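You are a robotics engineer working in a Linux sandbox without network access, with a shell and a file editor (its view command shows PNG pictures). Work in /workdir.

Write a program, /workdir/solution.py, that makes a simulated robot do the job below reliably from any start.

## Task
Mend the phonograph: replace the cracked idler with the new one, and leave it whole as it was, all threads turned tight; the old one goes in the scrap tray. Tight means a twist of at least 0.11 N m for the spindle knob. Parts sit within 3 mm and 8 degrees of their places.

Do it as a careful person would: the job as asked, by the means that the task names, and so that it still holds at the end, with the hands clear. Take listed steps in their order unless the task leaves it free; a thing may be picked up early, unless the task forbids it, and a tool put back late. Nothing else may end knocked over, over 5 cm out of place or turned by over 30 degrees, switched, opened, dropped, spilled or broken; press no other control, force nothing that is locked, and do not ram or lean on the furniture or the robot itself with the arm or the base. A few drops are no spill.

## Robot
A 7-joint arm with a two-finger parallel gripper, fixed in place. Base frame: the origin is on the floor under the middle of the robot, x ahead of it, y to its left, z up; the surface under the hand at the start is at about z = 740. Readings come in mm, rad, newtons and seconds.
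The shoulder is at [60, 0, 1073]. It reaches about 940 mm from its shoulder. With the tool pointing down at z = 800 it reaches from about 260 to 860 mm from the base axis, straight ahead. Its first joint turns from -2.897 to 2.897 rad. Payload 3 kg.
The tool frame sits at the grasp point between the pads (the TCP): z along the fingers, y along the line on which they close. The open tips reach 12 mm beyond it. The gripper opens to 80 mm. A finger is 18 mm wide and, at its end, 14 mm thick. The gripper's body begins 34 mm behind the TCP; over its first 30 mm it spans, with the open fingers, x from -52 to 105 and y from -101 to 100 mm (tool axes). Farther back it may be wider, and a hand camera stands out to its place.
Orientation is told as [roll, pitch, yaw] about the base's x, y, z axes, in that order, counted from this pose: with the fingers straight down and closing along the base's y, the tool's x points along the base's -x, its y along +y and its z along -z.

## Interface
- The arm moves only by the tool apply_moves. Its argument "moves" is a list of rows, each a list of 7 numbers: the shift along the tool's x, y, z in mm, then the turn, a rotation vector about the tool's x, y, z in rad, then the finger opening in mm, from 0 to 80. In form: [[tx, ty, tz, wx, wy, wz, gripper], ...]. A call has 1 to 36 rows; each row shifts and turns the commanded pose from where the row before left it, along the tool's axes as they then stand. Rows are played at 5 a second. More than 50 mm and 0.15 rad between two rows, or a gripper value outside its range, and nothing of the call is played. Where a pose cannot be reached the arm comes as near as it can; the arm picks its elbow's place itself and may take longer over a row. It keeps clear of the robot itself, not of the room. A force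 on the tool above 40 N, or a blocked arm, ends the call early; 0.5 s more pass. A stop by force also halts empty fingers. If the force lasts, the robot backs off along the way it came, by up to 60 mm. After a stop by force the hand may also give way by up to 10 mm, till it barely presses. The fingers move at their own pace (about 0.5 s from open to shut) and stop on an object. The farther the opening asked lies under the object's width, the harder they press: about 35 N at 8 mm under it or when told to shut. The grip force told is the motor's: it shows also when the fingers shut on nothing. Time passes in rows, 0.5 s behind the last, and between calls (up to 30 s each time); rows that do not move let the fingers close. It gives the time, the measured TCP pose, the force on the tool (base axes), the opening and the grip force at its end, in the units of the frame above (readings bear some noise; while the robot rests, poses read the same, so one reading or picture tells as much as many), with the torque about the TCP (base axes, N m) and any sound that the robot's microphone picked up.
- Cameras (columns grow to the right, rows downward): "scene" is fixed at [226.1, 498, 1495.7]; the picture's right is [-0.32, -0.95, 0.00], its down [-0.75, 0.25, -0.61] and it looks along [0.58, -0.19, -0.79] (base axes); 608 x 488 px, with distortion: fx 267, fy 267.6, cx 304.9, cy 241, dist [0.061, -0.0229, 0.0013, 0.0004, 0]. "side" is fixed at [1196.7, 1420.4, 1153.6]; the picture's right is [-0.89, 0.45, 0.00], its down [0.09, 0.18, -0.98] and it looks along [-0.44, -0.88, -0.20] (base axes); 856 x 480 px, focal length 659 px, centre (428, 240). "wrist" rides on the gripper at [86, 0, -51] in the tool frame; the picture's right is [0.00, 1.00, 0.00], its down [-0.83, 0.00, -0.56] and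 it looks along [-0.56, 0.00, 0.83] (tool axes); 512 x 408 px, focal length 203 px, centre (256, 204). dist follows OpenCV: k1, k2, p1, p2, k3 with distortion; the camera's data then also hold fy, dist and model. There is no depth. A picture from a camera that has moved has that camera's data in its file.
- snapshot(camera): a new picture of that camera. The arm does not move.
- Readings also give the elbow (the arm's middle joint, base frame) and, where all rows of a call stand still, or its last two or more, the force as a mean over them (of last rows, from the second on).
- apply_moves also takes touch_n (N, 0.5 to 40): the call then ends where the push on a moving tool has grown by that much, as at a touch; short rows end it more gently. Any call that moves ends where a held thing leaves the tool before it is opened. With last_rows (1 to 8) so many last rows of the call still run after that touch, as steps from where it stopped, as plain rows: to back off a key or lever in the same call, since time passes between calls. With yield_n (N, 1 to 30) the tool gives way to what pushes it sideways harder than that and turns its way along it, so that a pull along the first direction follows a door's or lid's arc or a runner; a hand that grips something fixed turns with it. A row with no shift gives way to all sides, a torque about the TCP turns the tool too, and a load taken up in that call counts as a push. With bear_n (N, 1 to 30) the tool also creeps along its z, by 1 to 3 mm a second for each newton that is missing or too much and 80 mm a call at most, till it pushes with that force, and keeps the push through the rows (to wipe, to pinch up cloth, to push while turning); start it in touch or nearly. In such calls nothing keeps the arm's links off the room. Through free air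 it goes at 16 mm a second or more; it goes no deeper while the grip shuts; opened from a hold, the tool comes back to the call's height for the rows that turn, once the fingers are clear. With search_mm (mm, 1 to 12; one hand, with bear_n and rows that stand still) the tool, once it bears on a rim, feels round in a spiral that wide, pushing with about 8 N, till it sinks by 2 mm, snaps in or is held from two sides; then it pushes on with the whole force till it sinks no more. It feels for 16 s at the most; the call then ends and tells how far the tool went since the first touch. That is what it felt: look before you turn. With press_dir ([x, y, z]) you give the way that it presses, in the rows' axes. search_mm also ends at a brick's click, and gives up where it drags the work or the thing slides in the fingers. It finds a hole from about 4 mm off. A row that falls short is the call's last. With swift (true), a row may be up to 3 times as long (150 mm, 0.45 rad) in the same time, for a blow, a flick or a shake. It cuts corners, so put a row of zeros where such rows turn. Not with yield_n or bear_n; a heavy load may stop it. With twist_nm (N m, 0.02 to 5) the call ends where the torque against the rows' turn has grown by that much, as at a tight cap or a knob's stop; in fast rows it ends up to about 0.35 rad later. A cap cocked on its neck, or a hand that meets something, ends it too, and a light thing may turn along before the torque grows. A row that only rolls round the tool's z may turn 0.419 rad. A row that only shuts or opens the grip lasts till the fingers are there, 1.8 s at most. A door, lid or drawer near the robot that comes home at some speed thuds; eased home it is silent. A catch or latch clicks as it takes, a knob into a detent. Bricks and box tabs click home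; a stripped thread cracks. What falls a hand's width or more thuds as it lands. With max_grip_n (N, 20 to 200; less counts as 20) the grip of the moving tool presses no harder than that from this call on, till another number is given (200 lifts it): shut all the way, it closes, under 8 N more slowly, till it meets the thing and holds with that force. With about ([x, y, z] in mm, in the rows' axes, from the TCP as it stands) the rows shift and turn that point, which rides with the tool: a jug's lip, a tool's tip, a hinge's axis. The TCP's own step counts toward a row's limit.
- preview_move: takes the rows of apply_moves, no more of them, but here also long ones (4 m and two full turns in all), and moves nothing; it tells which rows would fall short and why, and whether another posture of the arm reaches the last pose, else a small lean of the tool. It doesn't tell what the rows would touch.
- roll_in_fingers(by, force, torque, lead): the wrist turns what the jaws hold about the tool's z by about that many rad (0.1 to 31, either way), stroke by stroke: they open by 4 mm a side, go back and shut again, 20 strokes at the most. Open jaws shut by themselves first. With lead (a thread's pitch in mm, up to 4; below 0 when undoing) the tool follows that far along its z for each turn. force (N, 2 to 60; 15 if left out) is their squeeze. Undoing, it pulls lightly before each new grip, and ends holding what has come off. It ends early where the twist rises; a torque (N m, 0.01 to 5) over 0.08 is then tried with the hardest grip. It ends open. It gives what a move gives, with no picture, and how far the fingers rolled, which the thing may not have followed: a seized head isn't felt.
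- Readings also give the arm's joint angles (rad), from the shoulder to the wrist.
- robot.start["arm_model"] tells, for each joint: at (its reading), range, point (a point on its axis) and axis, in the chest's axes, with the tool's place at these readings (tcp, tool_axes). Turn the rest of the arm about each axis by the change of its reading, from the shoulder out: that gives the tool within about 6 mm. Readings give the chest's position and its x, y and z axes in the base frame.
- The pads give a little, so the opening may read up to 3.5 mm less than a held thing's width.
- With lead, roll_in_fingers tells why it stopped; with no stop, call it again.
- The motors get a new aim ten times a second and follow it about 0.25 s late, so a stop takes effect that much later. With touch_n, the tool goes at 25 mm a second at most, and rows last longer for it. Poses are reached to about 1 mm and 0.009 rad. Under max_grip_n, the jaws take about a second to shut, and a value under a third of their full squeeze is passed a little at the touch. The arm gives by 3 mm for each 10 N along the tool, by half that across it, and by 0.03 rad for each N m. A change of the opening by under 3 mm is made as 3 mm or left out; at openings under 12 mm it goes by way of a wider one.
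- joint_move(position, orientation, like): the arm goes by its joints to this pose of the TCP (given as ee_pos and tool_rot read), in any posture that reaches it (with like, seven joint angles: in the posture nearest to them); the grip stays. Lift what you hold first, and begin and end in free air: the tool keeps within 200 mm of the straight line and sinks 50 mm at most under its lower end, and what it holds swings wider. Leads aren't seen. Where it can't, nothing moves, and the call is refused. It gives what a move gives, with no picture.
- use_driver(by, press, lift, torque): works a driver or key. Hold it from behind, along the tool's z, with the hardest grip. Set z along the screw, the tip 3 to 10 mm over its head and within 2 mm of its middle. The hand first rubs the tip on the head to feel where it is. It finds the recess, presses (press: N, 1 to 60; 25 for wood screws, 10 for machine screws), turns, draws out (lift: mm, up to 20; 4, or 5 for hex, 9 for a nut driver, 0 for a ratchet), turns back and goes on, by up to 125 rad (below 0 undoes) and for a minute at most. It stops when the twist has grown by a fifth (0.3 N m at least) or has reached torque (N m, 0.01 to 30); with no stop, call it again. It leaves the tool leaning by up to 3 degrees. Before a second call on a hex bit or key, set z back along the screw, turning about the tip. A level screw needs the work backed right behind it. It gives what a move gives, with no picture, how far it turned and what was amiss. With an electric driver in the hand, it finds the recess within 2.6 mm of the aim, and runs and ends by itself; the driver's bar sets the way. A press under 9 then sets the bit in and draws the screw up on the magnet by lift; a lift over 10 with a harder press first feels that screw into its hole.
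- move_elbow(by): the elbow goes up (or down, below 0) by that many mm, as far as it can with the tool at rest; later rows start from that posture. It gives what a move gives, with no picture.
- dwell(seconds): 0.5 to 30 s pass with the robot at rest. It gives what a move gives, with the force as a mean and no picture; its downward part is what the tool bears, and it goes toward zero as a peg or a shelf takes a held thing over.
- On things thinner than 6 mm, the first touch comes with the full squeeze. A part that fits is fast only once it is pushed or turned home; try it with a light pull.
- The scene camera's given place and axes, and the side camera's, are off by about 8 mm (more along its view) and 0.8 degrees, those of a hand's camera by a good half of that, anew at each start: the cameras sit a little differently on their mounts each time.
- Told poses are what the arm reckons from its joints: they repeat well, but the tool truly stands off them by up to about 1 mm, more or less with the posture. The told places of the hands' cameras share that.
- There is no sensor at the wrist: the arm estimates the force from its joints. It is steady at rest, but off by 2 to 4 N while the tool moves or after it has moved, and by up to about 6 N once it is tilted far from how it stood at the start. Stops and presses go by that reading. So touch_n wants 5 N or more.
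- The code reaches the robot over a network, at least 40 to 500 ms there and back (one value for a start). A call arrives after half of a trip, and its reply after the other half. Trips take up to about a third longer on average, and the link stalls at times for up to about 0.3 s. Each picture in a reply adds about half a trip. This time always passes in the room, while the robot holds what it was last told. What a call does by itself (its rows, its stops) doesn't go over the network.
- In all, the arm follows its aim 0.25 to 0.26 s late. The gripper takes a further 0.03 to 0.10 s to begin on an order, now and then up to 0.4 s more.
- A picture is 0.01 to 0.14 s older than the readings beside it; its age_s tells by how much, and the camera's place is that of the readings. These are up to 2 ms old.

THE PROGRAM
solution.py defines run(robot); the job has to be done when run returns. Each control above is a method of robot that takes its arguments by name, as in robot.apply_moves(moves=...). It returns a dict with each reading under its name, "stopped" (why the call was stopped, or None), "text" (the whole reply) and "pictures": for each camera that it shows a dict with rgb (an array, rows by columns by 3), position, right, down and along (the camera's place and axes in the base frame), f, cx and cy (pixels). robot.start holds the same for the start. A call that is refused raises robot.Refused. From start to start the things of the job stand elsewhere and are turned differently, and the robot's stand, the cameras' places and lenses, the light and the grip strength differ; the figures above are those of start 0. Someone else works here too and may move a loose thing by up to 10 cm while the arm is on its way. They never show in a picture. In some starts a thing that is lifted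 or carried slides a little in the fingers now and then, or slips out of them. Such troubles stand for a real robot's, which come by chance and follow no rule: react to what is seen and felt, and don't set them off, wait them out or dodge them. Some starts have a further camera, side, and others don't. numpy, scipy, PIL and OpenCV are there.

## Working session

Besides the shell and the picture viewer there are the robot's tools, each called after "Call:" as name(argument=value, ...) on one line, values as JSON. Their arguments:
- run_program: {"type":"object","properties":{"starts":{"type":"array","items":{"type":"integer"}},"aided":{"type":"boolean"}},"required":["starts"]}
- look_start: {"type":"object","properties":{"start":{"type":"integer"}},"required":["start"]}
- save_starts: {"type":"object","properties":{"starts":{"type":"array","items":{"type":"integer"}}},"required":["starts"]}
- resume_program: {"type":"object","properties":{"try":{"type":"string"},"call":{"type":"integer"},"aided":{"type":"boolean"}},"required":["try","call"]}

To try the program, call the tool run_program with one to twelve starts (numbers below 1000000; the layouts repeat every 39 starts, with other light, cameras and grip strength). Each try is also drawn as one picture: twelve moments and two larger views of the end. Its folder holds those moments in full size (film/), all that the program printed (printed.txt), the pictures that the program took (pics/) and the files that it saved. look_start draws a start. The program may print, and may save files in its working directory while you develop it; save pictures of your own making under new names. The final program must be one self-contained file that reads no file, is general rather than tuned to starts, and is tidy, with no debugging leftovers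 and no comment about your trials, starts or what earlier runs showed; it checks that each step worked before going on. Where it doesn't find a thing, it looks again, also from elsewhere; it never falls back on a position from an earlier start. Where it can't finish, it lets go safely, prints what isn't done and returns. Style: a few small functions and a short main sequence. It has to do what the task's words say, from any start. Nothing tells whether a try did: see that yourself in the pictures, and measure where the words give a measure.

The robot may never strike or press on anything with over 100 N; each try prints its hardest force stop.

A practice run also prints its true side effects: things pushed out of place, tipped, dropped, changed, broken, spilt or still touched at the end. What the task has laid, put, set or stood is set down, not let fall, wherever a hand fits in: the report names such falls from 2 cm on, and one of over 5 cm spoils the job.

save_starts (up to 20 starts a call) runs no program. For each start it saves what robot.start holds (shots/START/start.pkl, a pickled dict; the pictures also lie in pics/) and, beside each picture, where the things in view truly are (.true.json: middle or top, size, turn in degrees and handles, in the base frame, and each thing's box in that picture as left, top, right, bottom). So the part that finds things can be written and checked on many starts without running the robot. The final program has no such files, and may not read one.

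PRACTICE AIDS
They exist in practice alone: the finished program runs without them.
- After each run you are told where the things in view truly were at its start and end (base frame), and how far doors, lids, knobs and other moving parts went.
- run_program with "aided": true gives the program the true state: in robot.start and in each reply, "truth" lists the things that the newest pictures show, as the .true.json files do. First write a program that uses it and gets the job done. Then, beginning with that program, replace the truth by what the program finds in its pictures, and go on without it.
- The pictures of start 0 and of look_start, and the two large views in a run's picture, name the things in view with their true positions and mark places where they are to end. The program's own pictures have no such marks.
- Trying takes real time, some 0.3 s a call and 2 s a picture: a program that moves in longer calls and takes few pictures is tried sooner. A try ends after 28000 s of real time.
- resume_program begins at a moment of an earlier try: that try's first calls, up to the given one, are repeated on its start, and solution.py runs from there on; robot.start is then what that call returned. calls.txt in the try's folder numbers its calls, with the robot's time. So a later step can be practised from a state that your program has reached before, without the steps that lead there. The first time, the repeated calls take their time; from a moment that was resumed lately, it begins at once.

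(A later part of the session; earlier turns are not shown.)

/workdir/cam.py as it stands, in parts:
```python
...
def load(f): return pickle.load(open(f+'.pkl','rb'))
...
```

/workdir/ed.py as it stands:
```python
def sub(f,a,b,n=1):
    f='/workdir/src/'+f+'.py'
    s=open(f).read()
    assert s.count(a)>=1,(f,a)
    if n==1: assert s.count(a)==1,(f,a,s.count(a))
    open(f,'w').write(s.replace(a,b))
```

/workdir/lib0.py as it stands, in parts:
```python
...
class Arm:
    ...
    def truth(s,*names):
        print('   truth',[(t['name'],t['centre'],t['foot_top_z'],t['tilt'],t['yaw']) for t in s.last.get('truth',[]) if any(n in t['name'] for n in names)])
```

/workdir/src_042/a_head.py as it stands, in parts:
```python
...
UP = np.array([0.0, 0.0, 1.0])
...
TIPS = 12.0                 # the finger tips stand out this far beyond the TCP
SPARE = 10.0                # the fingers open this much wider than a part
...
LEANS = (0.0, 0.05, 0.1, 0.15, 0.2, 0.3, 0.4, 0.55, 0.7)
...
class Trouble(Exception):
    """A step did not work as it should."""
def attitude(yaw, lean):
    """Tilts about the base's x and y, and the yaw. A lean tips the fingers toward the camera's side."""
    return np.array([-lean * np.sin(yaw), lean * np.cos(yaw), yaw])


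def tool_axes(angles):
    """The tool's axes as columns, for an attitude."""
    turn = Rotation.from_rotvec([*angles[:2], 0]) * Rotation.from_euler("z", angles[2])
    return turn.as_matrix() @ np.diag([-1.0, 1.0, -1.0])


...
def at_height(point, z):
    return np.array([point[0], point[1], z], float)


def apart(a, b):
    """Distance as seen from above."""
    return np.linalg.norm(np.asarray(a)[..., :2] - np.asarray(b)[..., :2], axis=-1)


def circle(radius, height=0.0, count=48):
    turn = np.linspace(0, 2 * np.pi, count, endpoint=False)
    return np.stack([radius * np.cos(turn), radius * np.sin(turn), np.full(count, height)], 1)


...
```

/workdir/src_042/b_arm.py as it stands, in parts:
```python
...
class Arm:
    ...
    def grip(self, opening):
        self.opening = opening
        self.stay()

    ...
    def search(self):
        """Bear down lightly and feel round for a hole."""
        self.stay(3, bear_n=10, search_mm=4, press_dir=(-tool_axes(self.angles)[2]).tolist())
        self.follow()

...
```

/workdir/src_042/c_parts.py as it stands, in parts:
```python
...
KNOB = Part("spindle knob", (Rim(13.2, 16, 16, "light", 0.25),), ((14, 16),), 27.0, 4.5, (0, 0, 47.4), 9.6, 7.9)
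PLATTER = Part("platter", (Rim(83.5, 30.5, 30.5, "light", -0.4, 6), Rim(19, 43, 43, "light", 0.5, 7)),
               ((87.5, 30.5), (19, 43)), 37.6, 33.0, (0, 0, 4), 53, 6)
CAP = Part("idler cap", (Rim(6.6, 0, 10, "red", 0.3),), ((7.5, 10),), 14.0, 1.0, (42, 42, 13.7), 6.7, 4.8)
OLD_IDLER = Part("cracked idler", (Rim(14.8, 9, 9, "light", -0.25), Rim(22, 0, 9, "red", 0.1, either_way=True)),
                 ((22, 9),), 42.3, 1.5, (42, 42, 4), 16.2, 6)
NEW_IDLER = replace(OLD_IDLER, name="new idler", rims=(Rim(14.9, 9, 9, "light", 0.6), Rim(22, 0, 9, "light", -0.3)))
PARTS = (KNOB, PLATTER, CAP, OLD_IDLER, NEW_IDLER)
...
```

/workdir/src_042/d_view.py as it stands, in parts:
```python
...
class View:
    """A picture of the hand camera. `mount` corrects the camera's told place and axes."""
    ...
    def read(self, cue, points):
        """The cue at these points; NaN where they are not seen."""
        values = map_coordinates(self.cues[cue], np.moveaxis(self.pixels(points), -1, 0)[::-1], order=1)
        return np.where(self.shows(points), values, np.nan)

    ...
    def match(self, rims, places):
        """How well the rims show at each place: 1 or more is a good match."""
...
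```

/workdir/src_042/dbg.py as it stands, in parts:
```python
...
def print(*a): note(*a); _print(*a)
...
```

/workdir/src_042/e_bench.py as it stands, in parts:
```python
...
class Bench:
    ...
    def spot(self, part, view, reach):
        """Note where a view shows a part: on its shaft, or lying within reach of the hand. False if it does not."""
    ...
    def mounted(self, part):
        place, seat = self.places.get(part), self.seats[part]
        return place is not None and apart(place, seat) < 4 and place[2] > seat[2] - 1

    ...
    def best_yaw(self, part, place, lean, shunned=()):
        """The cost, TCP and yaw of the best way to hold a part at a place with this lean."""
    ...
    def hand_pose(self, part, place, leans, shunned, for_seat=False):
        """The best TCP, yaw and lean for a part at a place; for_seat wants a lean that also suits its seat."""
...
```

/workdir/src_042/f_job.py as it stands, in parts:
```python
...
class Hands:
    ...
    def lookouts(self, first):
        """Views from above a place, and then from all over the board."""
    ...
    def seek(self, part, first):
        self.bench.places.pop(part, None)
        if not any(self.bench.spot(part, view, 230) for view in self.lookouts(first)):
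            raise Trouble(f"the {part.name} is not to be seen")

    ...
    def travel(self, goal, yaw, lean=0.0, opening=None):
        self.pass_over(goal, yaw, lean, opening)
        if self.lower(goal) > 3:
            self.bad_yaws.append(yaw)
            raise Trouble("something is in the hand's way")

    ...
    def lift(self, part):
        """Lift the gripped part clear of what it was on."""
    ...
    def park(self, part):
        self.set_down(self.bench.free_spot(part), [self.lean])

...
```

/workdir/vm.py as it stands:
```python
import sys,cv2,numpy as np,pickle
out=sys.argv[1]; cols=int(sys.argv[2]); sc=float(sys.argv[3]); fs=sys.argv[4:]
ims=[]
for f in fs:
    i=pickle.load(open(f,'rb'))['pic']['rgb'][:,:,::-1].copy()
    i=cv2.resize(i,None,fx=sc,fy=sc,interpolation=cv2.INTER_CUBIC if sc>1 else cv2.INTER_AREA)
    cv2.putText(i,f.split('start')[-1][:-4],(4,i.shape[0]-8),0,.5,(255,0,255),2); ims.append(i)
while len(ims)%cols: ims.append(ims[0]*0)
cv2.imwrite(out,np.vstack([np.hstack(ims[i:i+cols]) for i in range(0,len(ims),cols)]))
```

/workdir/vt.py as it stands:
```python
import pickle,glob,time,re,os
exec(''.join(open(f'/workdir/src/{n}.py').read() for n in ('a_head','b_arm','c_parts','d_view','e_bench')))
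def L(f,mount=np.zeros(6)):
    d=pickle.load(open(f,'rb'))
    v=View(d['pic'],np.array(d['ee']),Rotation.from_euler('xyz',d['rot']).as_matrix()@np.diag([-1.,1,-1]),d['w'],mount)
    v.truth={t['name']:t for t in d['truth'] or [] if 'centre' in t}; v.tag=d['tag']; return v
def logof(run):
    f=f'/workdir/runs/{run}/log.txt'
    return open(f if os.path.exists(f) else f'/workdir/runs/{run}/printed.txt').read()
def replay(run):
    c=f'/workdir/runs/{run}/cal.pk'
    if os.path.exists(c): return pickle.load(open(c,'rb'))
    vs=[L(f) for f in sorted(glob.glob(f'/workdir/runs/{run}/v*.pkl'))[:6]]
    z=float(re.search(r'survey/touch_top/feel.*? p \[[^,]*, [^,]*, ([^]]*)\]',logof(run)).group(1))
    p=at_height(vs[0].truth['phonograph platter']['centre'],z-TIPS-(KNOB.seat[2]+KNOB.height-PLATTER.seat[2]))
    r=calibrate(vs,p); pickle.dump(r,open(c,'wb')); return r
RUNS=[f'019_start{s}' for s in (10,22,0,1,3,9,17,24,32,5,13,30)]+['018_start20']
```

Call:
run_program(starts=[1014,1015,1016,1017,1018,1019,1020,1021,1022,1023,1024,1025])

```text
start 1014: the program ran to its end; ended at 496 s after 247 calls; force stops 0; side effects: none; picture: runs/042_start1014/film.png
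truly, at the start (base frame, mm): phonograph case middle [630.0, 284.0, 797.0], turned 94.0 degrees; new idler middle [667.0, 485.0, 753.0], turned 90.0 degrees; phonograph platter middle [628.0, 244.0, 814.0], turned 94.0 degrees; spindle knob middle [628.0, 244.0, 844.0], turned 94.0 degrees; scrap tray top [597.0, 605.0, 753.0], turned 90.0 degrees; phonograph leaflet middle [372.0, 275.0, 873.0], turned 90.0 degrees
truly, at the end (base frame, mm): phonograph case middle [630.0, 284.0, 797.0], turned 94.0 degrees; new idler middle [666.0, 289.0, 797.0], turned -149.0 degrees; phonograph platter middle [628.0, 244.0, 814.0], turned 95.0 degrees; spindle knob middle [628.0, 244.0, 844.0], turned -22.0 degrees; cracked idler middle [598.0, 607.0, 757.0], turned -71.0 degrees; scrap tray top [597.0, 605.0, 753.0], turned 90.0 degrees; project board middle [637.0, 275.0, 744.0], turned 90.0 degrees; phonograph leaflet middle [372.0, 275.0, 873.0], turned 90.0 degrees; scrap tray middle [597.0, 605.0, 761.0], turned 90.0 degrees
The phonograph is mended.

start 1015: the program ran to its end; ended at 450 s after 250 calls; force stops 0; side effects: none; picture: runs/042_start1015/film.png
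truly, at the start (base frame, mm): phonograph case middle [661.0, 275.0, 797.0], turned 92.0 degrees; new idler middle [667.0, 485.0, 753.0], turned 90.0 degrees; phonograph platter middle [657.0, 235.0, 814.0], turned 92.0 degrees; spindle knob middle [657.0, 235.0, 844.0], turned 92.0 degrees; scrap tray top [597.0, 605.0, 753.0], turned 90.0 degrees; phonograph leaflet middle [372.0, 275.0, 873.0], turned 90.0 degrees
truly, at the end (base frame, mm): phonograph case middle [660.0, 275.0, 797.0], turned 92.0 degrees; new idler middle [697.0, 279.0, 797.0], turned 176.0 degrees; phonograph platter middle [656.0, 236.0, 814.0], turned 94.0 degrees; spindle knob middle [656.0, 235.0, 844.0], turned -22.0 degrees; cracked idler middle [595.0, 606.0, 757.0], turned -73.0 degrees; scrap tray top [597.0, 605.0, 753.0], turned 90.0 degrees; project board middle [637.0, 275.0, 744.0], turned 90.0 degrees; phonograph leaflet middle [372.0, 275.0, 873.0], turned 90.0 degrees; scrap tray middle [597.0, 605.0, 761.0], turned 90.0 degrees
the platter slipped out of the fingers; trying again
The phonograph is mended.

start 1016: the program ran to its end; ended at 396 s after 228 calls; force stops 0; side effects: none; picture: runs/042_start1016/film.png
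truly, at the start (base frame, mm): phonograph case middle [661.0, 134.0, 797.0], turned 87.0 degrees; new idler middle [667.0, 335.0, 753.0], turned 90.0 degrees; phonograph platter middle [654.0, 95.0, 814.0], turned 87.0 degrees; spindle knob middle [654.0, 95.0, 844.0], turned 87.0 degrees; scrap tray top [597.0, 455.0, 753.0], turned 90.0 degrees; phonograph leaflet middle [372.0, 125.0, 873.0], turned 90.0 degrees; project board middle [637.0, 125.0, 744.0], turned 90.0 degrees
truly, at the end (base frame, mm): phonograph case middle [660.0, 135.0, 797.0], turned 87.0 degrees; new idler middle [697.0, 135.0, 797.0], turned -179.0 degrees; phonograph platter middle [653.0, 96.0, 814.0], turned 81.0 degrees; spindle knob middle [653.0, 95.0, 844.0], turned -34.0 degrees; cracked idler middle [596.0, 456.0, 757.0], turned 41.0 degrees; scrap tray top [597.0, 455.0, 753.0], turned 90.0 degrees; project board middle [637.0, 125.0, 744.0], turned 90.0 degrees; phonograph leaflet middle [372.0, 125.0, 873.0], turned 90.0 degrees; scrap tray middle [597.0, 455.0, 761.0], turned 90.0 degrees
The phonograph is mended.

start 1017: the program ran to its end; ended at 413 s after 191 calls; force stops 0; side effects: none; picture: runs/042_start1017/film.png
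truly, at the start (base frame, mm): phonograph case middle [731.0, 181.0, 797.0], turned 94.0 degrees; new idler middle [767.0, 385.0, 753.0], turned 90.0 degrees; phonograph platter middle [729.0, 141.0, 814.0], turned 94.0 degrees; spindle knob middle [729.0, 141.0, 844.0], turned 94.0 degrees; scrap tray top [697.0, 505.0, 753.0], turned 90.0 degrees; phonograph leaflet middle [472.0, 175.0, 873.0], turned 90.0 degrees
truly, at the end (base frame, mm): phonograph case middle [731.0, 181.0, 797.0], turned 94.0 degrees; new idler middle [767.0, 385.0, 753.0], turned 90.0 degrees; phonograph platter middle [704.0, -50.0, 790.0], turned 90.0 degrees; spindle knob middle [769.0, -24.0, 757.0], turned 19.0 degrees; cracked idler middle [767.0, 186.0, 797.0], turned 94.0 degrees; scrap tray top [697.0, 505.0, 753.0], turned 90.0 degrees; project board middle [737.0, 175.0, 744.0], turned 90.0 degrees; red t-shirt middle [514.0, -86.0, 626.0], its own corners (two of the hem, then the upper outer ends) [[582.0, -84.0, 597.0], [523.0, -88.0, 596.0], [481.0, 12.0, 596.0], [568.0, -161.0, 596.0]], the middle of its top edge [413.0, -76.0, 597.0], 20% lying open; phonograph leaflet middle [472.0, 175.0, 873.0], turned 90.0 degrees
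the platter slipped out of the fingers; trying again
the platter is not to be seen; trying again
the platter is not to be seen; trying again
the platter is not to be seen; trying again
the platter is not to be seen; giving up
Not done: lift off the platter; pull off the cap; put the cracked idler in the scrap tray; fit the new idler; press the cap home; put the platter back; screw the knob on tight.

start 1018: the program ran to its end; ended at 406 s after 239 calls; force stops 0; side effects: none; picture: runs/042_start1018/film.png
truly, at the start (base frame, mm): phonograph case middle [704.0, 187.0, 797.0], turned 83.0 degrees; new idler middle [717.0, 385.0, 753.0], turned 90.0 degrees; phonograph platter middle [694.0, 148.0, 814.0], turned 83.0 degrees; spindle knob middle [694.0, 148.0, 844.0], turned 83.0 degrees; scrap tray top [647.0, 505.0, 753.0], turned 90.0 degrees; phonograph leaflet middle [422.0, 175.0, 873.0], turned 90.0 degrees; project board middle [687.0, 175.0, 744.0], turned 90.0 degrees
truly, at the end (base frame, mm): phonograph case middle [704.0, 187.0, 797.0], turned 83.0 degrees; new idler middle [740.0, 184.0, 797.0], turned -178.0 degrees; phonograph platter middle [694.0, 148.0, 814.0], turned 85.0 degrees; spindle knob middle [694.0, 148.0, 844.0], turned -33.0 degrees; cracked idler middle [648.0, 505.0, 757.0], turned 111.0 degrees; scrap tray top [647.0, 505.0, 753.0], turned 90.0 degrees; project board middle [687.0, 175.0, 744.0], turned 90.0 degrees; phonograph leaflet middle [422.0, 175.0, 873.0], turned 90.0 degrees; scrap tray middle [647.0, 505.0, 761.0], turned 90.0 degrees
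The phonograph is mended.

start 1019: the program ran to its end; ended at 461 s after 219 calls; force stops 0; side effects: none; picture: runs/042_start1019/film.png
truly, at the start (base frame, mm): phonograph case middle [621.0, 240.0, 797.0], turned 85.0 degrees; new idler middle [667.0, 435.0, 753.0], turned 90.0 degrees; phonograph platter middle [613.0, 200.0, 814.0], turned 85.0 degrees; spindle knob middle [613.0, 200.0, 844.0], turned 85.0 degrees; scrap tray top [597.0, 555.0, 753.0], turned 90.0 degrees; phonograph leaflet middle [372.0, 225.0, 873.0], turned 90.0 degrees; project board middle [637.0, 225.0, 744.0], turned 90.0 degrees
truly, at the end (base frame, mm): phonograph case middle [621.0, 240.0, 797.0], turned 84.0 degrees; new idler middle [667.0, 435.0, 753.0], turned 90.0 degrees; phonograph platter middle [711.0, -42.0, 770.0], turned 86.0 degrees; idler cap middle [660.0, 154.0, 794.0], turned 73.0 degrees; spindle knob middle [605.0, 34.0, 757.0], turned -1.0 degrees; cracked idler middle [659.0, 236.0, 809.0], turned 77.0 degrees; scrap tray top [597.0, 555.0, 753.0], turned 90.0 degrees; scrap tray middle [597.0, 555.0, 761.0], turned 90.0 degrees; project board middle [637.0, 225.0, 744.0], turned 90.0 degrees; phonograph leaflet middle [372.0, 225.0, 873.0], turned 90.0 degrees
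the cracked idler slipped out of the fingers; trying again
the cracked idler is not to be seen; trying again
the cracked idler is not to be seen; trying again
the cracked idler is not to be seen; trying again
the cracked idler is not to be seen; giving up
Not done: put the cracked idler in the scrap tray; fit the new idler; press the cap home; put the platter back; screw the knob on tight.

start 1020: the program ran to its end; ended at 423 s after 260 calls; force stops 0; side effects: none; picture: runs/042_start1020/film.png
truly, at the start (base frame, mm): phonograph case middle [610.0, 197.0, 797.0], turned 88.0 degrees; new idler middle [667.0, 385.0, 753.0], turned 90.0 degrees; phonograph platter middle [603.0, 157.0, 814.0], turned 88.0 degrees; spindle knob middle [603.0, 157.0, 844.0], turned 88.0 degrees; scrap tray top [597.0, 505.0, 753.0], turned 90.0 degrees; phonograph leaflet middle [372.0, 175.0, 873.0], turned 90.0 degrees; project board middle [637.0, 175.0, 744.0], turned 90.0 degrees
truly, at the end (base frame, mm): phonograph case middle [609.0, 197.0, 797.0], turned 88.0 degrees; new idler middle [646.0, 197.0, 797.0], turned -173.0 degrees; phonograph platter middle [603.0, 157.0, 814.0], turned 88.0 degrees; spindle knob middle [603.0, 157.0, 844.0], turned -19.0 degrees; cracked idler middle [596.0, 506.0, 757.0], turned 114.0 degrees; scrap tray top [597.0, 505.0, 753.0], turned 90.0 degrees; project board middle [637.0, 175.0, 744.0], turned 90.0 degrees; phonograph leaflet middle [372.0, 175.0, 873.0], turned 90.0 degrees; scrap tray middle [597.0, 505.0, 761.0], turned 90.0 degrees
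the knob has to be taken with the hand upright; trying again
The phonograph is mended.

start 1021: the program ran to its end; ended at 420 s after 240 calls; force stops 0; side effects: none; picture: runs/042_start1021/film.png
truly, at the start (base frame, mm): phonograph case middle [626.0, 230.0, 797.0], turned 96.0 degrees; new idler middle [667.0, 435.0, 753.0], turned 90.0 degrees; phonograph platter middle [625.0, 190.0, 814.0], turned 96.0 degrees; spindle knob middle [625.0, 190.0, 844.0], turned 96.0 degrees; scrap tray top [597.0, 555.0, 753.0], turned 90.0 degrees; phonograph leaflet middle [372.0, 225.0, 873.0], turned 90.0 degrees
truly, at the end (base frame, mm): phonograph case middle [626.0, 230.0, 797.0], turned 95.0 degrees; new idler middle [662.0, 236.0, 797.0], turned 62.0 degrees; phonograph platter middle [625.0, 190.0, 814.0], turned 91.0 degrees; spindle knob middle [625.0, 190.0, 844.0], turned -31.0 degrees; cracked idler middle [597.0, 555.0, 757.0], turned 112.0 degrees; scrap tray top [597.0, 555.0, 753.0], turned 90.0 degrees; project board middle [637.0, 225.0, 744.0], turned 90.0 degrees; phonograph leaflet middle [372.0, 225.0, 873.0], turned 90.0 degrees; scrap tray middle [597.0, 555.0, 761.0], turned 90.0 degrees
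The phonograph is mended.

start 1022: the program ran to its end; ended at 406 s after 234 calls; force stops 0; side effects: none; picture: runs/042_start1022/film.png
truly, at the start (base frame, mm): phonograph case middle [635.0, 285.0, 797.0], turned 99.0 degrees; new idler middle [667.0, 485.0, 753.0], turned 90.0 degrees; phonograph platter middle [636.0, 245.0, 814.0], turned 99.0 degrees; spindle knob middle [636.0, 245.0, 844.0], turned 99.0 degrees; scrap tray top [597.0, 605.0, 753.0], turned 90.0 degrees; phonograph leaflet middle [372.0, 275.0, 873.0], turned 90.0 degrees; project board middle [637.0, 275.0, 744.0], turned 90.0 degrees
truly, at the end (base frame, mm): phonograph case middle [634.0, 285.0, 797.0], turned 99.0 degrees; new idler middle [670.0, 293.0, 797.0], turned -172.0 degrees; phonograph platter middle [635.0, 246.0, 814.0], turned 95.0 degrees; spindle knob middle [635.0, 245.0, 844.0], turned -19.0 degrees; cracked idler middle [597.0, 605.0, 757.0], turned -72.0 degrees; scrap tray top [597.0, 605.0, 753.0], turned 90.0 degrees; project board middle [637.0, 275.0, 744.0], turned 90.0 degrees; phonograph leaflet middle [372.0, 275.0, 873.0], turned 90.0 degrees; scrap tray middle [597.0, 605.0, 761.0], turned 90.0 degrees
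The phonograph is mended.

start 1023: the program ran to its end; ended at 453 s after 233 calls; force stops 0; side effects: none; picture: runs/042_start1023/film.png
truly, at the start (base frame, mm): phonograph case middle [622.0, 291.0, 797.0], turned 84.0 degrees; new idler middle [667.0, 485.0, 753.0], turned 90.0 degrees; phonograph platter middle [613.0, 252.0, 814.0], turned 84.0 degrees; spindle knob middle [613.0, 252.0, 844.0], turned 84.0 degrees; scrap tray top [597.0, 605.0, 753.0], turned 90.0 degrees; phonograph leaflet middle [372.0, 275.0, 873.0], turned 90.0 degrees
truly, at the end (base frame, mm): phonograph case middle [622.0, 291.0, 797.0], turned 84.0 degrees; new idler middle [659.0, 289.0, 797.0], turned 158.0 degrees; phonograph platter middle [613.0, 252.0, 814.0], turned 87.0 degrees; spindle knob middle [613.0, 252.0, 844.0], turned -36.0 degrees; cracked idler middle [597.0, 605.0, 757.0], turned -70.0 degrees; scrap tray top [597.0, 605.0, 753.0], turned 90.0 degrees; project board middle [637.0, 275.0, 744.0], turned 90.0 degrees; phonograph leaflet middle [372.0, 275.0, 873.0], turned 90.0 degrees; scrap tray middle [597.0, 605.0, 761.0], turned 90.0 degrees
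The phonograph is mended.

start 1024: the program ran to its end; ended at 415 s after 241 calls; force stops 0; side effects: none; picture: runs/042_start1024/film.png
truly, at the start (base frame, mm): phonograph case middle [709.0, 198.0, 797.0], turned 89.0 degrees; new idler middle [767.0, 385.0, 753.0], turned 90.0 degrees; phonograph platter middle [704.0, 158.0, 814.0], turned 89.0 degrees; spindle knob middle [704.0, 158.0, 844.0], turned 89.0 degrees; scrap tray top [697.0, 505.0, 753.0], turned 90.0 degrees; phonograph leaflet middle [472.0, 175.0, 873.0], turned 90.0 degrees; project board middle [737.0, 175.0, 744.0], turned 90.0 degrees
truly, at the end (base frame, mm): phonograph case middle [709.0, 198.0, 797.0], turned 89.0 degrees; new idler middle [745.0, 200.0, 797.0], turned -170.0 degrees; phonograph platter middle [703.0, 159.0, 814.0], turned 86.0 degrees; spindle knob middle [703.0, 159.0, 844.0], turned -31.0 degrees; cracked idler middle [697.0, 505.0, 757.0], turned -70.0 degrees; scrap tray top [697.0, 505.0, 753.0], turned 90.0 degrees; project board middle [737.0, 175.0, 744.0], turned 90.0 degrees; phonograph leaflet middle [472.0, 175.0, 873.0], turned 90.0 degrees; scrap tray middle [697.0, 505.0, 761.0], turned 90.0 degrees
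The phonograph is mended.

start 1025: the program ran to its end; ended at 406 s after 234 calls; force stops 0; side effects: none; picture: runs/042_start1025/film.png
truly, at the start (base frame, mm): phonograph case middle [737.0, 75.0, 797.0], turned 90.0 degrees; new idler middle [767.0, 285.0, 753.0], turned 90.0 degrees; phonograph platter middle [732.0, 35.0, 814.0], turned 90.0 degrees; spindle knob middle [732.0, 35.0, 844.0], turned 90.0 degrees; scrap tray top [697.0, 405.0, 753.0], turned 90.0 degrees; phonograph leaflet middle [472.0, 75.0, 873.0], turned 90.0 degrees
truly, at the end (base frame, mm): phonograph case middle [737.0, 75.0, 797.0], turned 90.0 degrees; new idler middle [774.0, 78.0, 797.0], turned 165.0 degrees; phonograph platter middle [732.0, 36.0, 814.0], turned 90.0 degrees; spindle knob middle [732.0, 35.0, 844.0], turned -27.0 degrees; cracked idler middle [697.0, 406.0, 757.0], turned -127.0 degrees; scrap tray top [697.0, 405.0, 753.0], turned 90.0 degrees; project board middle [737.0, 75.0, 744.0], turned 90.0 degrees; phonograph leaflet middle [472.0, 75.0, 873.0], turned 90.0 degrees; scrap tray middle [697.0, 405.0, 761.0], turned 90.0 degrees
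The phonograph is mended.
```

```bash
cd /workdir && md5sum solution.py && python - <<'E'
import glob,cv2,numpy as np
ims=[]
for s,a in ((1017,9),(1019,11)):
    fs=sorted(glob.glob(f'runs/042_start{s}/pics/*_wrist.png'))
    print(len(fs))
    for f in fs[a:a+3]:
        i=cv2.imread(f); cv2.putText(i,f'{s}/'+f[-13:-10],(4,i.shape[0]-8),0,.6,(255,0,255),2); ims.append(i)
cv2.imwrite('m_c.png',np.vstack([np.hstack(ims[i:i+3]) for i in range(0,6,3)]))
E
sed -n 74,86p runs/042_start1017/calls.txt | tr '\n' ';'; echo; sed -n 100,114p runs/042_start1019/calls.txt | tr '\n' ';'
```

```text
139c49a13a14c4379ad58efdd49c9997  solution.py
45
48
74 147.0 s apply_moves;75 147.3 s snapshot;76 149.8 s apply_moves;77 151.4 s apply_moves;78 153.1 s apply_moves;79 154.3 s apply_moves;80 156.7 s apply_moves;81 157.7 s apply_moves;82 160.4 s apply_moves;83 161.4 s apply_moves;84 162.4 s apply_moves;85 164.4 s apply_moves;86 164.7 s snapshot;
100 184.8 s apply_moves;101 186.1 s apply_moves;102 187.5 s apply_moves;103 189.9 s apply_moves;104 190.2 s snapshot;105 192.3 s apply_moves;106 193.9 s apply_moves;107 195.6 s apply_moves;108 196.7 s apply_moves;109 197.9 s apply_moves;110 199.4 s apply_moves;111 200.5 s apply_moves;112 201.5 s apply_moves;113 203.0 s apply_moves;114 203.3 s snapshot;
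```

View /workdir/m_c.png

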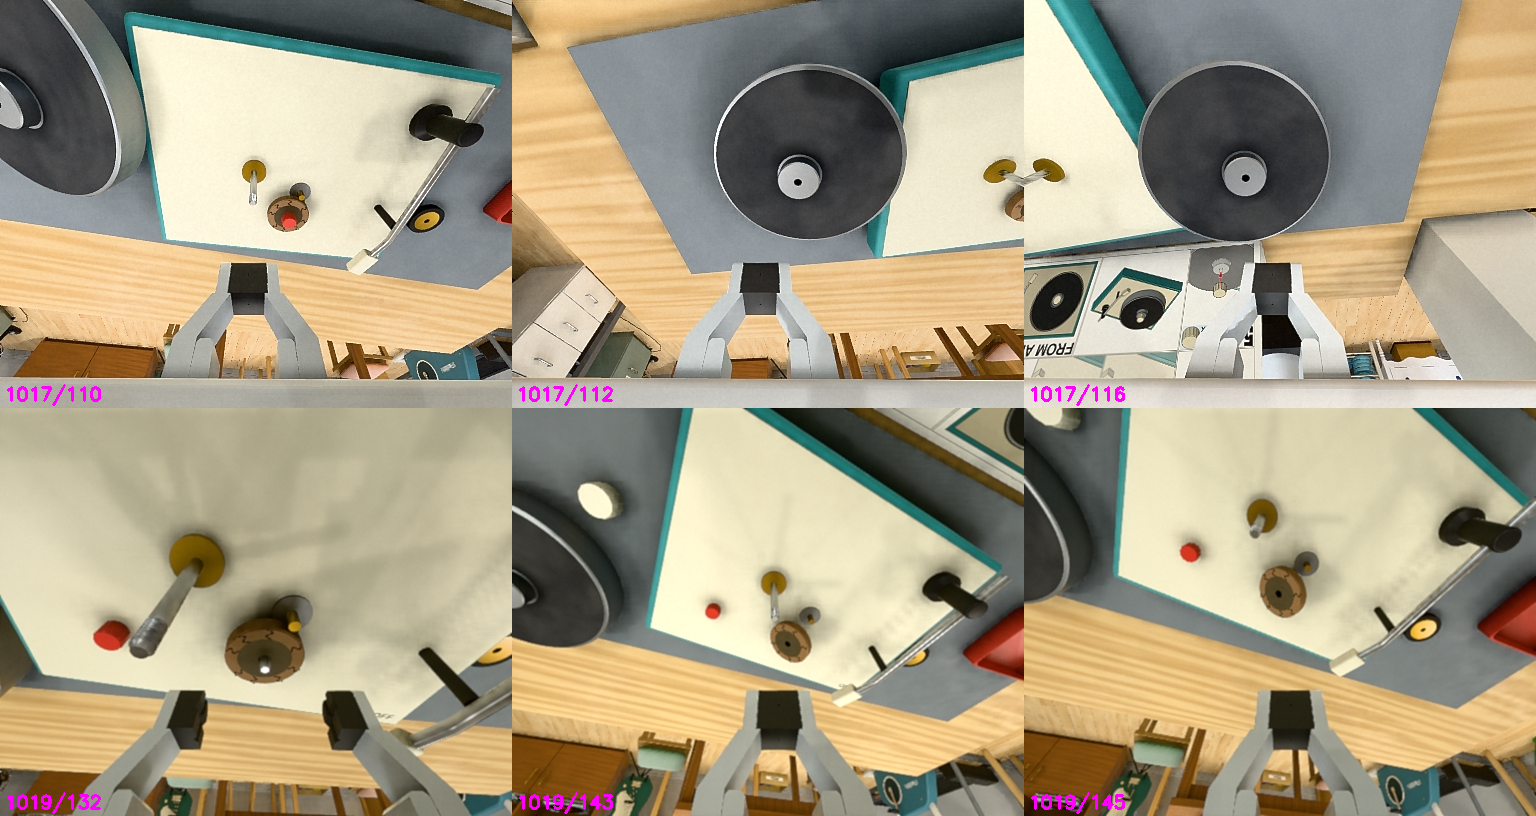

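```bash
cd /workdir && python - <<'E'
from ed import sub
sub('d_view','''        """Points on a rim's outline for each place, and the outward directions there."""
        outward = circle(1.0, 0.0, count)
        facing = (self.eye - places) @ outward.T > rim.radius
        return places[:, None] + rim.radius * outward + np.where(facing, rim.low, rim.high)[..., None] * UP, outward
''','''        """Points on a rim's outline for each place, and the outward directions there. A tilt may follow each place."""
        places, tilts = places[:, None, :3], places[:, 3:]
        axes = Rotation.from_rotvec(tilts).as_matrix().swapaxes(1, 2) if tilts.size else np.eye(3)[None]
        outward = circle(1.0, 0.0, count) @ axes
        facing = outward @ (self.eye - places).swapaxes(1, 2) > rim.radius
        return places + rim.radius * outward + np.where(facing, rim.low, rim.high) * axes[:, 2:], outward
''')
sub('d_view','''outward[:, None] * across[:, None]''','''outward[0][:, None] * across[:, None]''')
sub('d_view','''def calibrate(views, platter):''','''def find_askew(part, views, middle):
    """The place and tilt of a part that lies anyhow round a middle, by a narrowing search. None if a view lacks it."""
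    rng = np.random.default_rng(0)
    poses = np.append(middle, [0, 0, 0]) + rng.normal(size=(100000, 6)) * [90, 90, 25, 0.3, 0.3, 0]
    for spread in (12, 8, 6, 4, 3, 2, 1.5, 1, 0.7):
        rims = [replace(rim, margin=min(rim.margin, spread + 1)) for rim in part.rims]
        scores = sum(np.tanh(view.match([rim], poses).clip(0)) for view in views for rim in rims)
        best = poses[scores.argsort()[-int(15 * spread):]]
        poses = rng.choice(best, 10000) + rng.normal(size=(10000, 6)) * spread * [0.7, 0.7, 0.7, 0.02, 0.02, 0]
        poses[:len(best)] = best
    pose = np.median(best, axis=0, keepdims=True)
    return np.split(pose[0], 2) if all(view.match(part.rims, pose) > 0.6 for view in views) else None


def calibrate(views, platter):''')
E
cat > t13.py <<'E'
exec(open('/workdir/vt.py').read())
import json,sys
def P(f,mount=np.zeros(6),w=0):
    d=json.load(open(f[:-4]+'.json')); d['rgb']=cv2.imread(f)[:,:,::-1].copy()
    r,dn,a=(np.array(d[k],float) for k in('right','down','along'))
    ax=np.stack([-0.5592*a-0.829*dn,r,0.829*a-0.5592*dn],1)
    return View(d,np.array(d['position'])-ax@[86,0,-51],ax,w,mount)
def pngs(run,pl):
    fs=sorted(glob.glob(f'/workdir/runs/{run}/pics/*_wrist.png'))
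    m=calibrate([P(f,w=80) for f in fs[1:7]],np.array(pl,float))[0]
    return fs,m
def test(name,part,vs,truth):
    t=time.time(); r=find_askew(part,vs,at_height(vs[0].tcp,785))
    if r is None: print(name,'None',[np.round(v.tcp).tolist() for v in vs],truth,round(time.time()-t,1)); return
    R=Rotation.from_rotvec(r[1]); c=r[0]+R.apply(UP)*part.height/2
    print(name,'centre',c.round(1),'tilt',np.degrees(np.linalg.norm(r[1])).round(),r[1][:2].round(2),'truth',truth,[v.match(part.rims,np.append(*r)[None]).round(2)[0] for v in vs],round(time.time()-t,1))
if __name__=='__main__':
    fs,m=pngs('042_start1017',[729,141,793]); vs=[P(f,m) for f in fs[9:]]
    for i in (1,3,10): test(f'1017/{i}',PLATTER,vs[i:i+2],[704,-50,790])
    fs,m=pngs('042_start1019',[613,200,793]); vs=[P(f,m) for f in fs[12:]]
    for i in (1,3,5,10): test(f'1019/{i}',OLD_IDLER,vs[i:i+2],[659,236,809])
    test('1019 new',NEW_IDLER,vs[1:3],[667,435,753]); test('1019 cap',CAP,vs[1:3],[660,154,794])
E
python t13.py; grep -l "not to be seen" runs/0{28,32}_*/printed.txt
```

```text
1017/1 centre [703.1 -49.7 789.5] tilt 13.0 [0.23 0.02] truth [704, -50, 790] [np.float64(1.15), np.float64(1.35)] 9.8
1017/3 centre [703.7 -50.  789.4] tilt 13.0 [0.23 0.02] truth [704, -50, 790] [np.float64(1.21), np.float64(1.19)] 10.4
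1017/10 None [[698.0, 411.0, 918.0], [699.0, 411.0, 919.0]] [704, -50, 790] 10.2
1019/1 centre [658.7 236.1 808.8] tilt 38.0 [0.66 0.11] truth [659, 236, 809] [np.float64(1.13), np.float64(1.07)] 7.9
1019/3 centre [658.9 236.7 808.6] tilt 38.0 [0.65 0.15] truth [659, 236, 809] [np.float64(1.09), np.float64(1.15)] 8.4
1019/5 None [[635.0, 485.0, 919.0], [637.0, 485.0, 919.0]] [659, 236, 809] 8.5
1019/10 None [[635.0, -33.0, 919.0], [636.0, -36.0, 919.0]] [659, 236, 809] 8.6
1019 new centre [664.1 435.9 753.9] tilt 7.0 [ 0.09 -0.07] truth [667, 435, 753] [np.float64(1.19), np.float64(1.87)] 9.5
1019 cap centre [661.2 154.1 793.7] tilt 23.0 [-0.4   0.02] truth [660, 154, 794] [np.float64(1.65), np.float64(1.71)] 4.4
runs/028_start85/printed.txt
runs/028_start86/printed.txt
runs/028_start87/printed.txt
runs/032_start93/printed.txt
```

```bash
cd /workdir && cat > t14.py <<'E'
exec(open('/workdir/t13.py').read().split("if __name__")[0])
names={PLATTER:'phonograph platter',OLD_IDLER:'cracked idler',NEW_IDLER:'new idler',KNOB:'spindle knob'}
for run in ('028_start85','028_start86','028_start87','032_start93'):
    txt=open(f'runs/{run}/printed.txt').read(); part=[p for p in names if f'the {p.name} is not to be seen' in txt][0]
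    m=replay(run)[0]; vs=[L(f,m) for f in sorted(glob.glob(f'runs/{run}/v*.pkl'))]; n=0
    for a,b in zip(vs,vs[1:]):
        t=a.truth.get(names[part])
        if 'seek' in a.tag and 'seek' in b.tag and apart(a.tcp,b.tcp)<10 and t and apart(a.tcp,t['centre'])<230 and n<2:
            n+=1; test(f'{run} {part.name} off {apart(a.tcp,t["centre"]):.0f}',part,[a,b],(t['centre'],t['tilt']))
E
python t14.py 2>&1 | sed 's/np.float64//g'
python - <<'E'
from ed import sub
sub('e_bench','''    def best_yaw(self, part, place, lean, shunned=()):
        """The cost, TCP and yaw of the best way to hold a part at a place with this lean."""''','''    def best_yaw(self, part, place, lean, shunned=(), upright=UP):
        """The cost, TCP and yaw of the best way to hold a part at a place with this lean; upright is the part's axis."""''')
sub('e_bench','''            tcp = place + (part.hold + 3) * UP - axes[:, 2] * (TIPS + (9 * np.sin(lean) - 3) / np.cos(lean))
''','''            _, skew, square = upright @ axes
            slant = np.arccos(np.clip(-square, 0.1, 1.0))
            tcp = place + (part.hold + 3) * upright - axes[:, 2] * (TIPS + (9 * np.sin(slant) - 3) / np.cos(slant))
''')
sub('e_bench','''                      0.2 * (self.near_edge - rearmost)]
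            cost = (np.maximum(faults, 0) ** 2).sum() + 4 * (lean > 0) + 10 * lean + abs(yaw - usual)
''','''                      0.2 * (self.near_edge - rearmost), 60 * abs(skew)]
            cost = (np.maximum(faults, 0) ** 2).sum() + 4 * (slant > 0.01) + 10 * slant + abs(yaw - usual)
''')
sub('e_bench','''    def hand_pose(self, part, place, leans, shunned, for_seat=False):''','''    def hand_pose(self, part, place, leans, shunned, for_seat=False, upright=UP):''')
sub('e_bench','''self.best_yaw(part, place, lean, shunned)
''','''self.best_yaw(part, place, lean, shunned, upright)
''')
sub('d_view','''    """The place and tilt of a part that lies anyhow round a middle, by a narrowing search. None if a view lacks it."""''','''    """The place and axis of a part that lies anyhow round a middle, by a narrowing search. None if a view lacks it."""''')
sub('d_view','''    pose = np.median(best, axis=0, keepdims=True)
    return np.split(pose[0], 2) if all(view.match(part.rims, pose) > 0.6 for view in views) else None
''','''    pose = np.median(best, axis=0)
    if min(view.match(part.rims, pose[None])[0] for view in views) < 0.6:
        return None
    return pose[:3], Rotation.from_rotvec(pose[3:]).apply(UP)
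''')
sub('f_job','''    def seek(self, part, first):
        self.bench.places.pop(part, None)
        if not any(self.bench.spot(part, view, 230) for view in self.lookouts(first)):
            raise Trouble(f"the {part.name} is not to be seen")
''','''    def seek(self, part, first):
        """Look for a part, from two sides at a time. The two agree on its place only if it lies flat."""
        bench, views = self.bench, self.lookouts(first)
        bench.places.pop(part, None)
        for pair in zip(views, views):
            places = [bench.places[part] for view in pair if bench.spot(part, view, 230)]
            flat = len(places) == 2 and apart(*places) < 4
            askew = None if flat else find_askew(part, pair, at_height(self.arm.aim, bench.origin[2]))
            if askew:
                return self.rescue(part, *askew)
            if places:
                return
        raise Trouble(f"the {part.name} is not to be seen")

    def rescue(self, part, place, upright):
        """Take a part that lies askew, with the hand leaning to match, and stand it on a flat place."""
        self.bench.places[part] = place
        tcp, yaw, lean = self.bench.hand_pose(part, place, LEANS, self.bad_yaws, upright=upright)
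        self.travel(tcp + 30 * UP, yaw, lean, part.width + SPARE)
        self.grip(part, tcp)
        self.lean = max(0.0, np.arcsin(upright @ tool_axes(self.arm.angles)[:, 0]))
        self.lift(part)
        self.park(part)
''')
sub('f_job','''        if part not in bench.places:
            self.seek(part, self.mishap)
''','''        if part not in bench.places or self.bad_yaws and not bench.mounted(part):
            self.seek(part, bench.places.get(part, self.mishap))
''')
E
python - <<'E'
exec(open('/workdir/vt.py').read())
print('sign', UP@tool_axes(attitude(0.7,0.3))[:,0])
E
```

```text
028_start85 platter off 42 centre [641.6 116.2 818.9] tilt 17.0 [0.3  0.02] truth ([641.0, 116.0, 818.0], 17) [(2.36), (1.85)] 10.4
028_start85 platter off 153 centre [643.8 116.  818.5] tilt 19.0 [0.32 0.03] truth ([641.0, 116.0, 818.0], 17) [(1.81), (0.84)] 9.0
028_start86 platter off 44 centre [609.6  84.5 793.4] tilt 15.0 [0.26 0.01] truth ([609.0, 83.0, 793.0], 16) [(1.19), (1.67)] 10.1
028_start86 platter off 72 centre [609.3  84.  793.2] tilt 16.0 [0.28 0.01] truth ([609.0, 83.0, 793.0], 16) [(1.12), (1.36)] 8.4
028_start87 new idler off 48 None [[709.0, 396.0, 920.0], [708.0, 397.0, 919.0]] ([718.0, 443.0, 770.0], 56) 9.6
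028_start87 new idler off 187 None [[638.0, 274.0, 920.0], [637.0, 274.0, 920.0]] ([718.0, 443.0, 770.0], 56) 9.8
032_start93 platter off 6 None [[730.0, -125.0, 919.0], [730.0, -124.0, 919.0]] ([731.0, -119.0, 779.0], 5) 8.9
032_start93 platter off 49 None [[684.0, -136.0, 919.0], [685.0, -136.0, 919.0]] ([731.0, -119.0, 779.0], 5) 8.4
sign 0.2955202066613396
```

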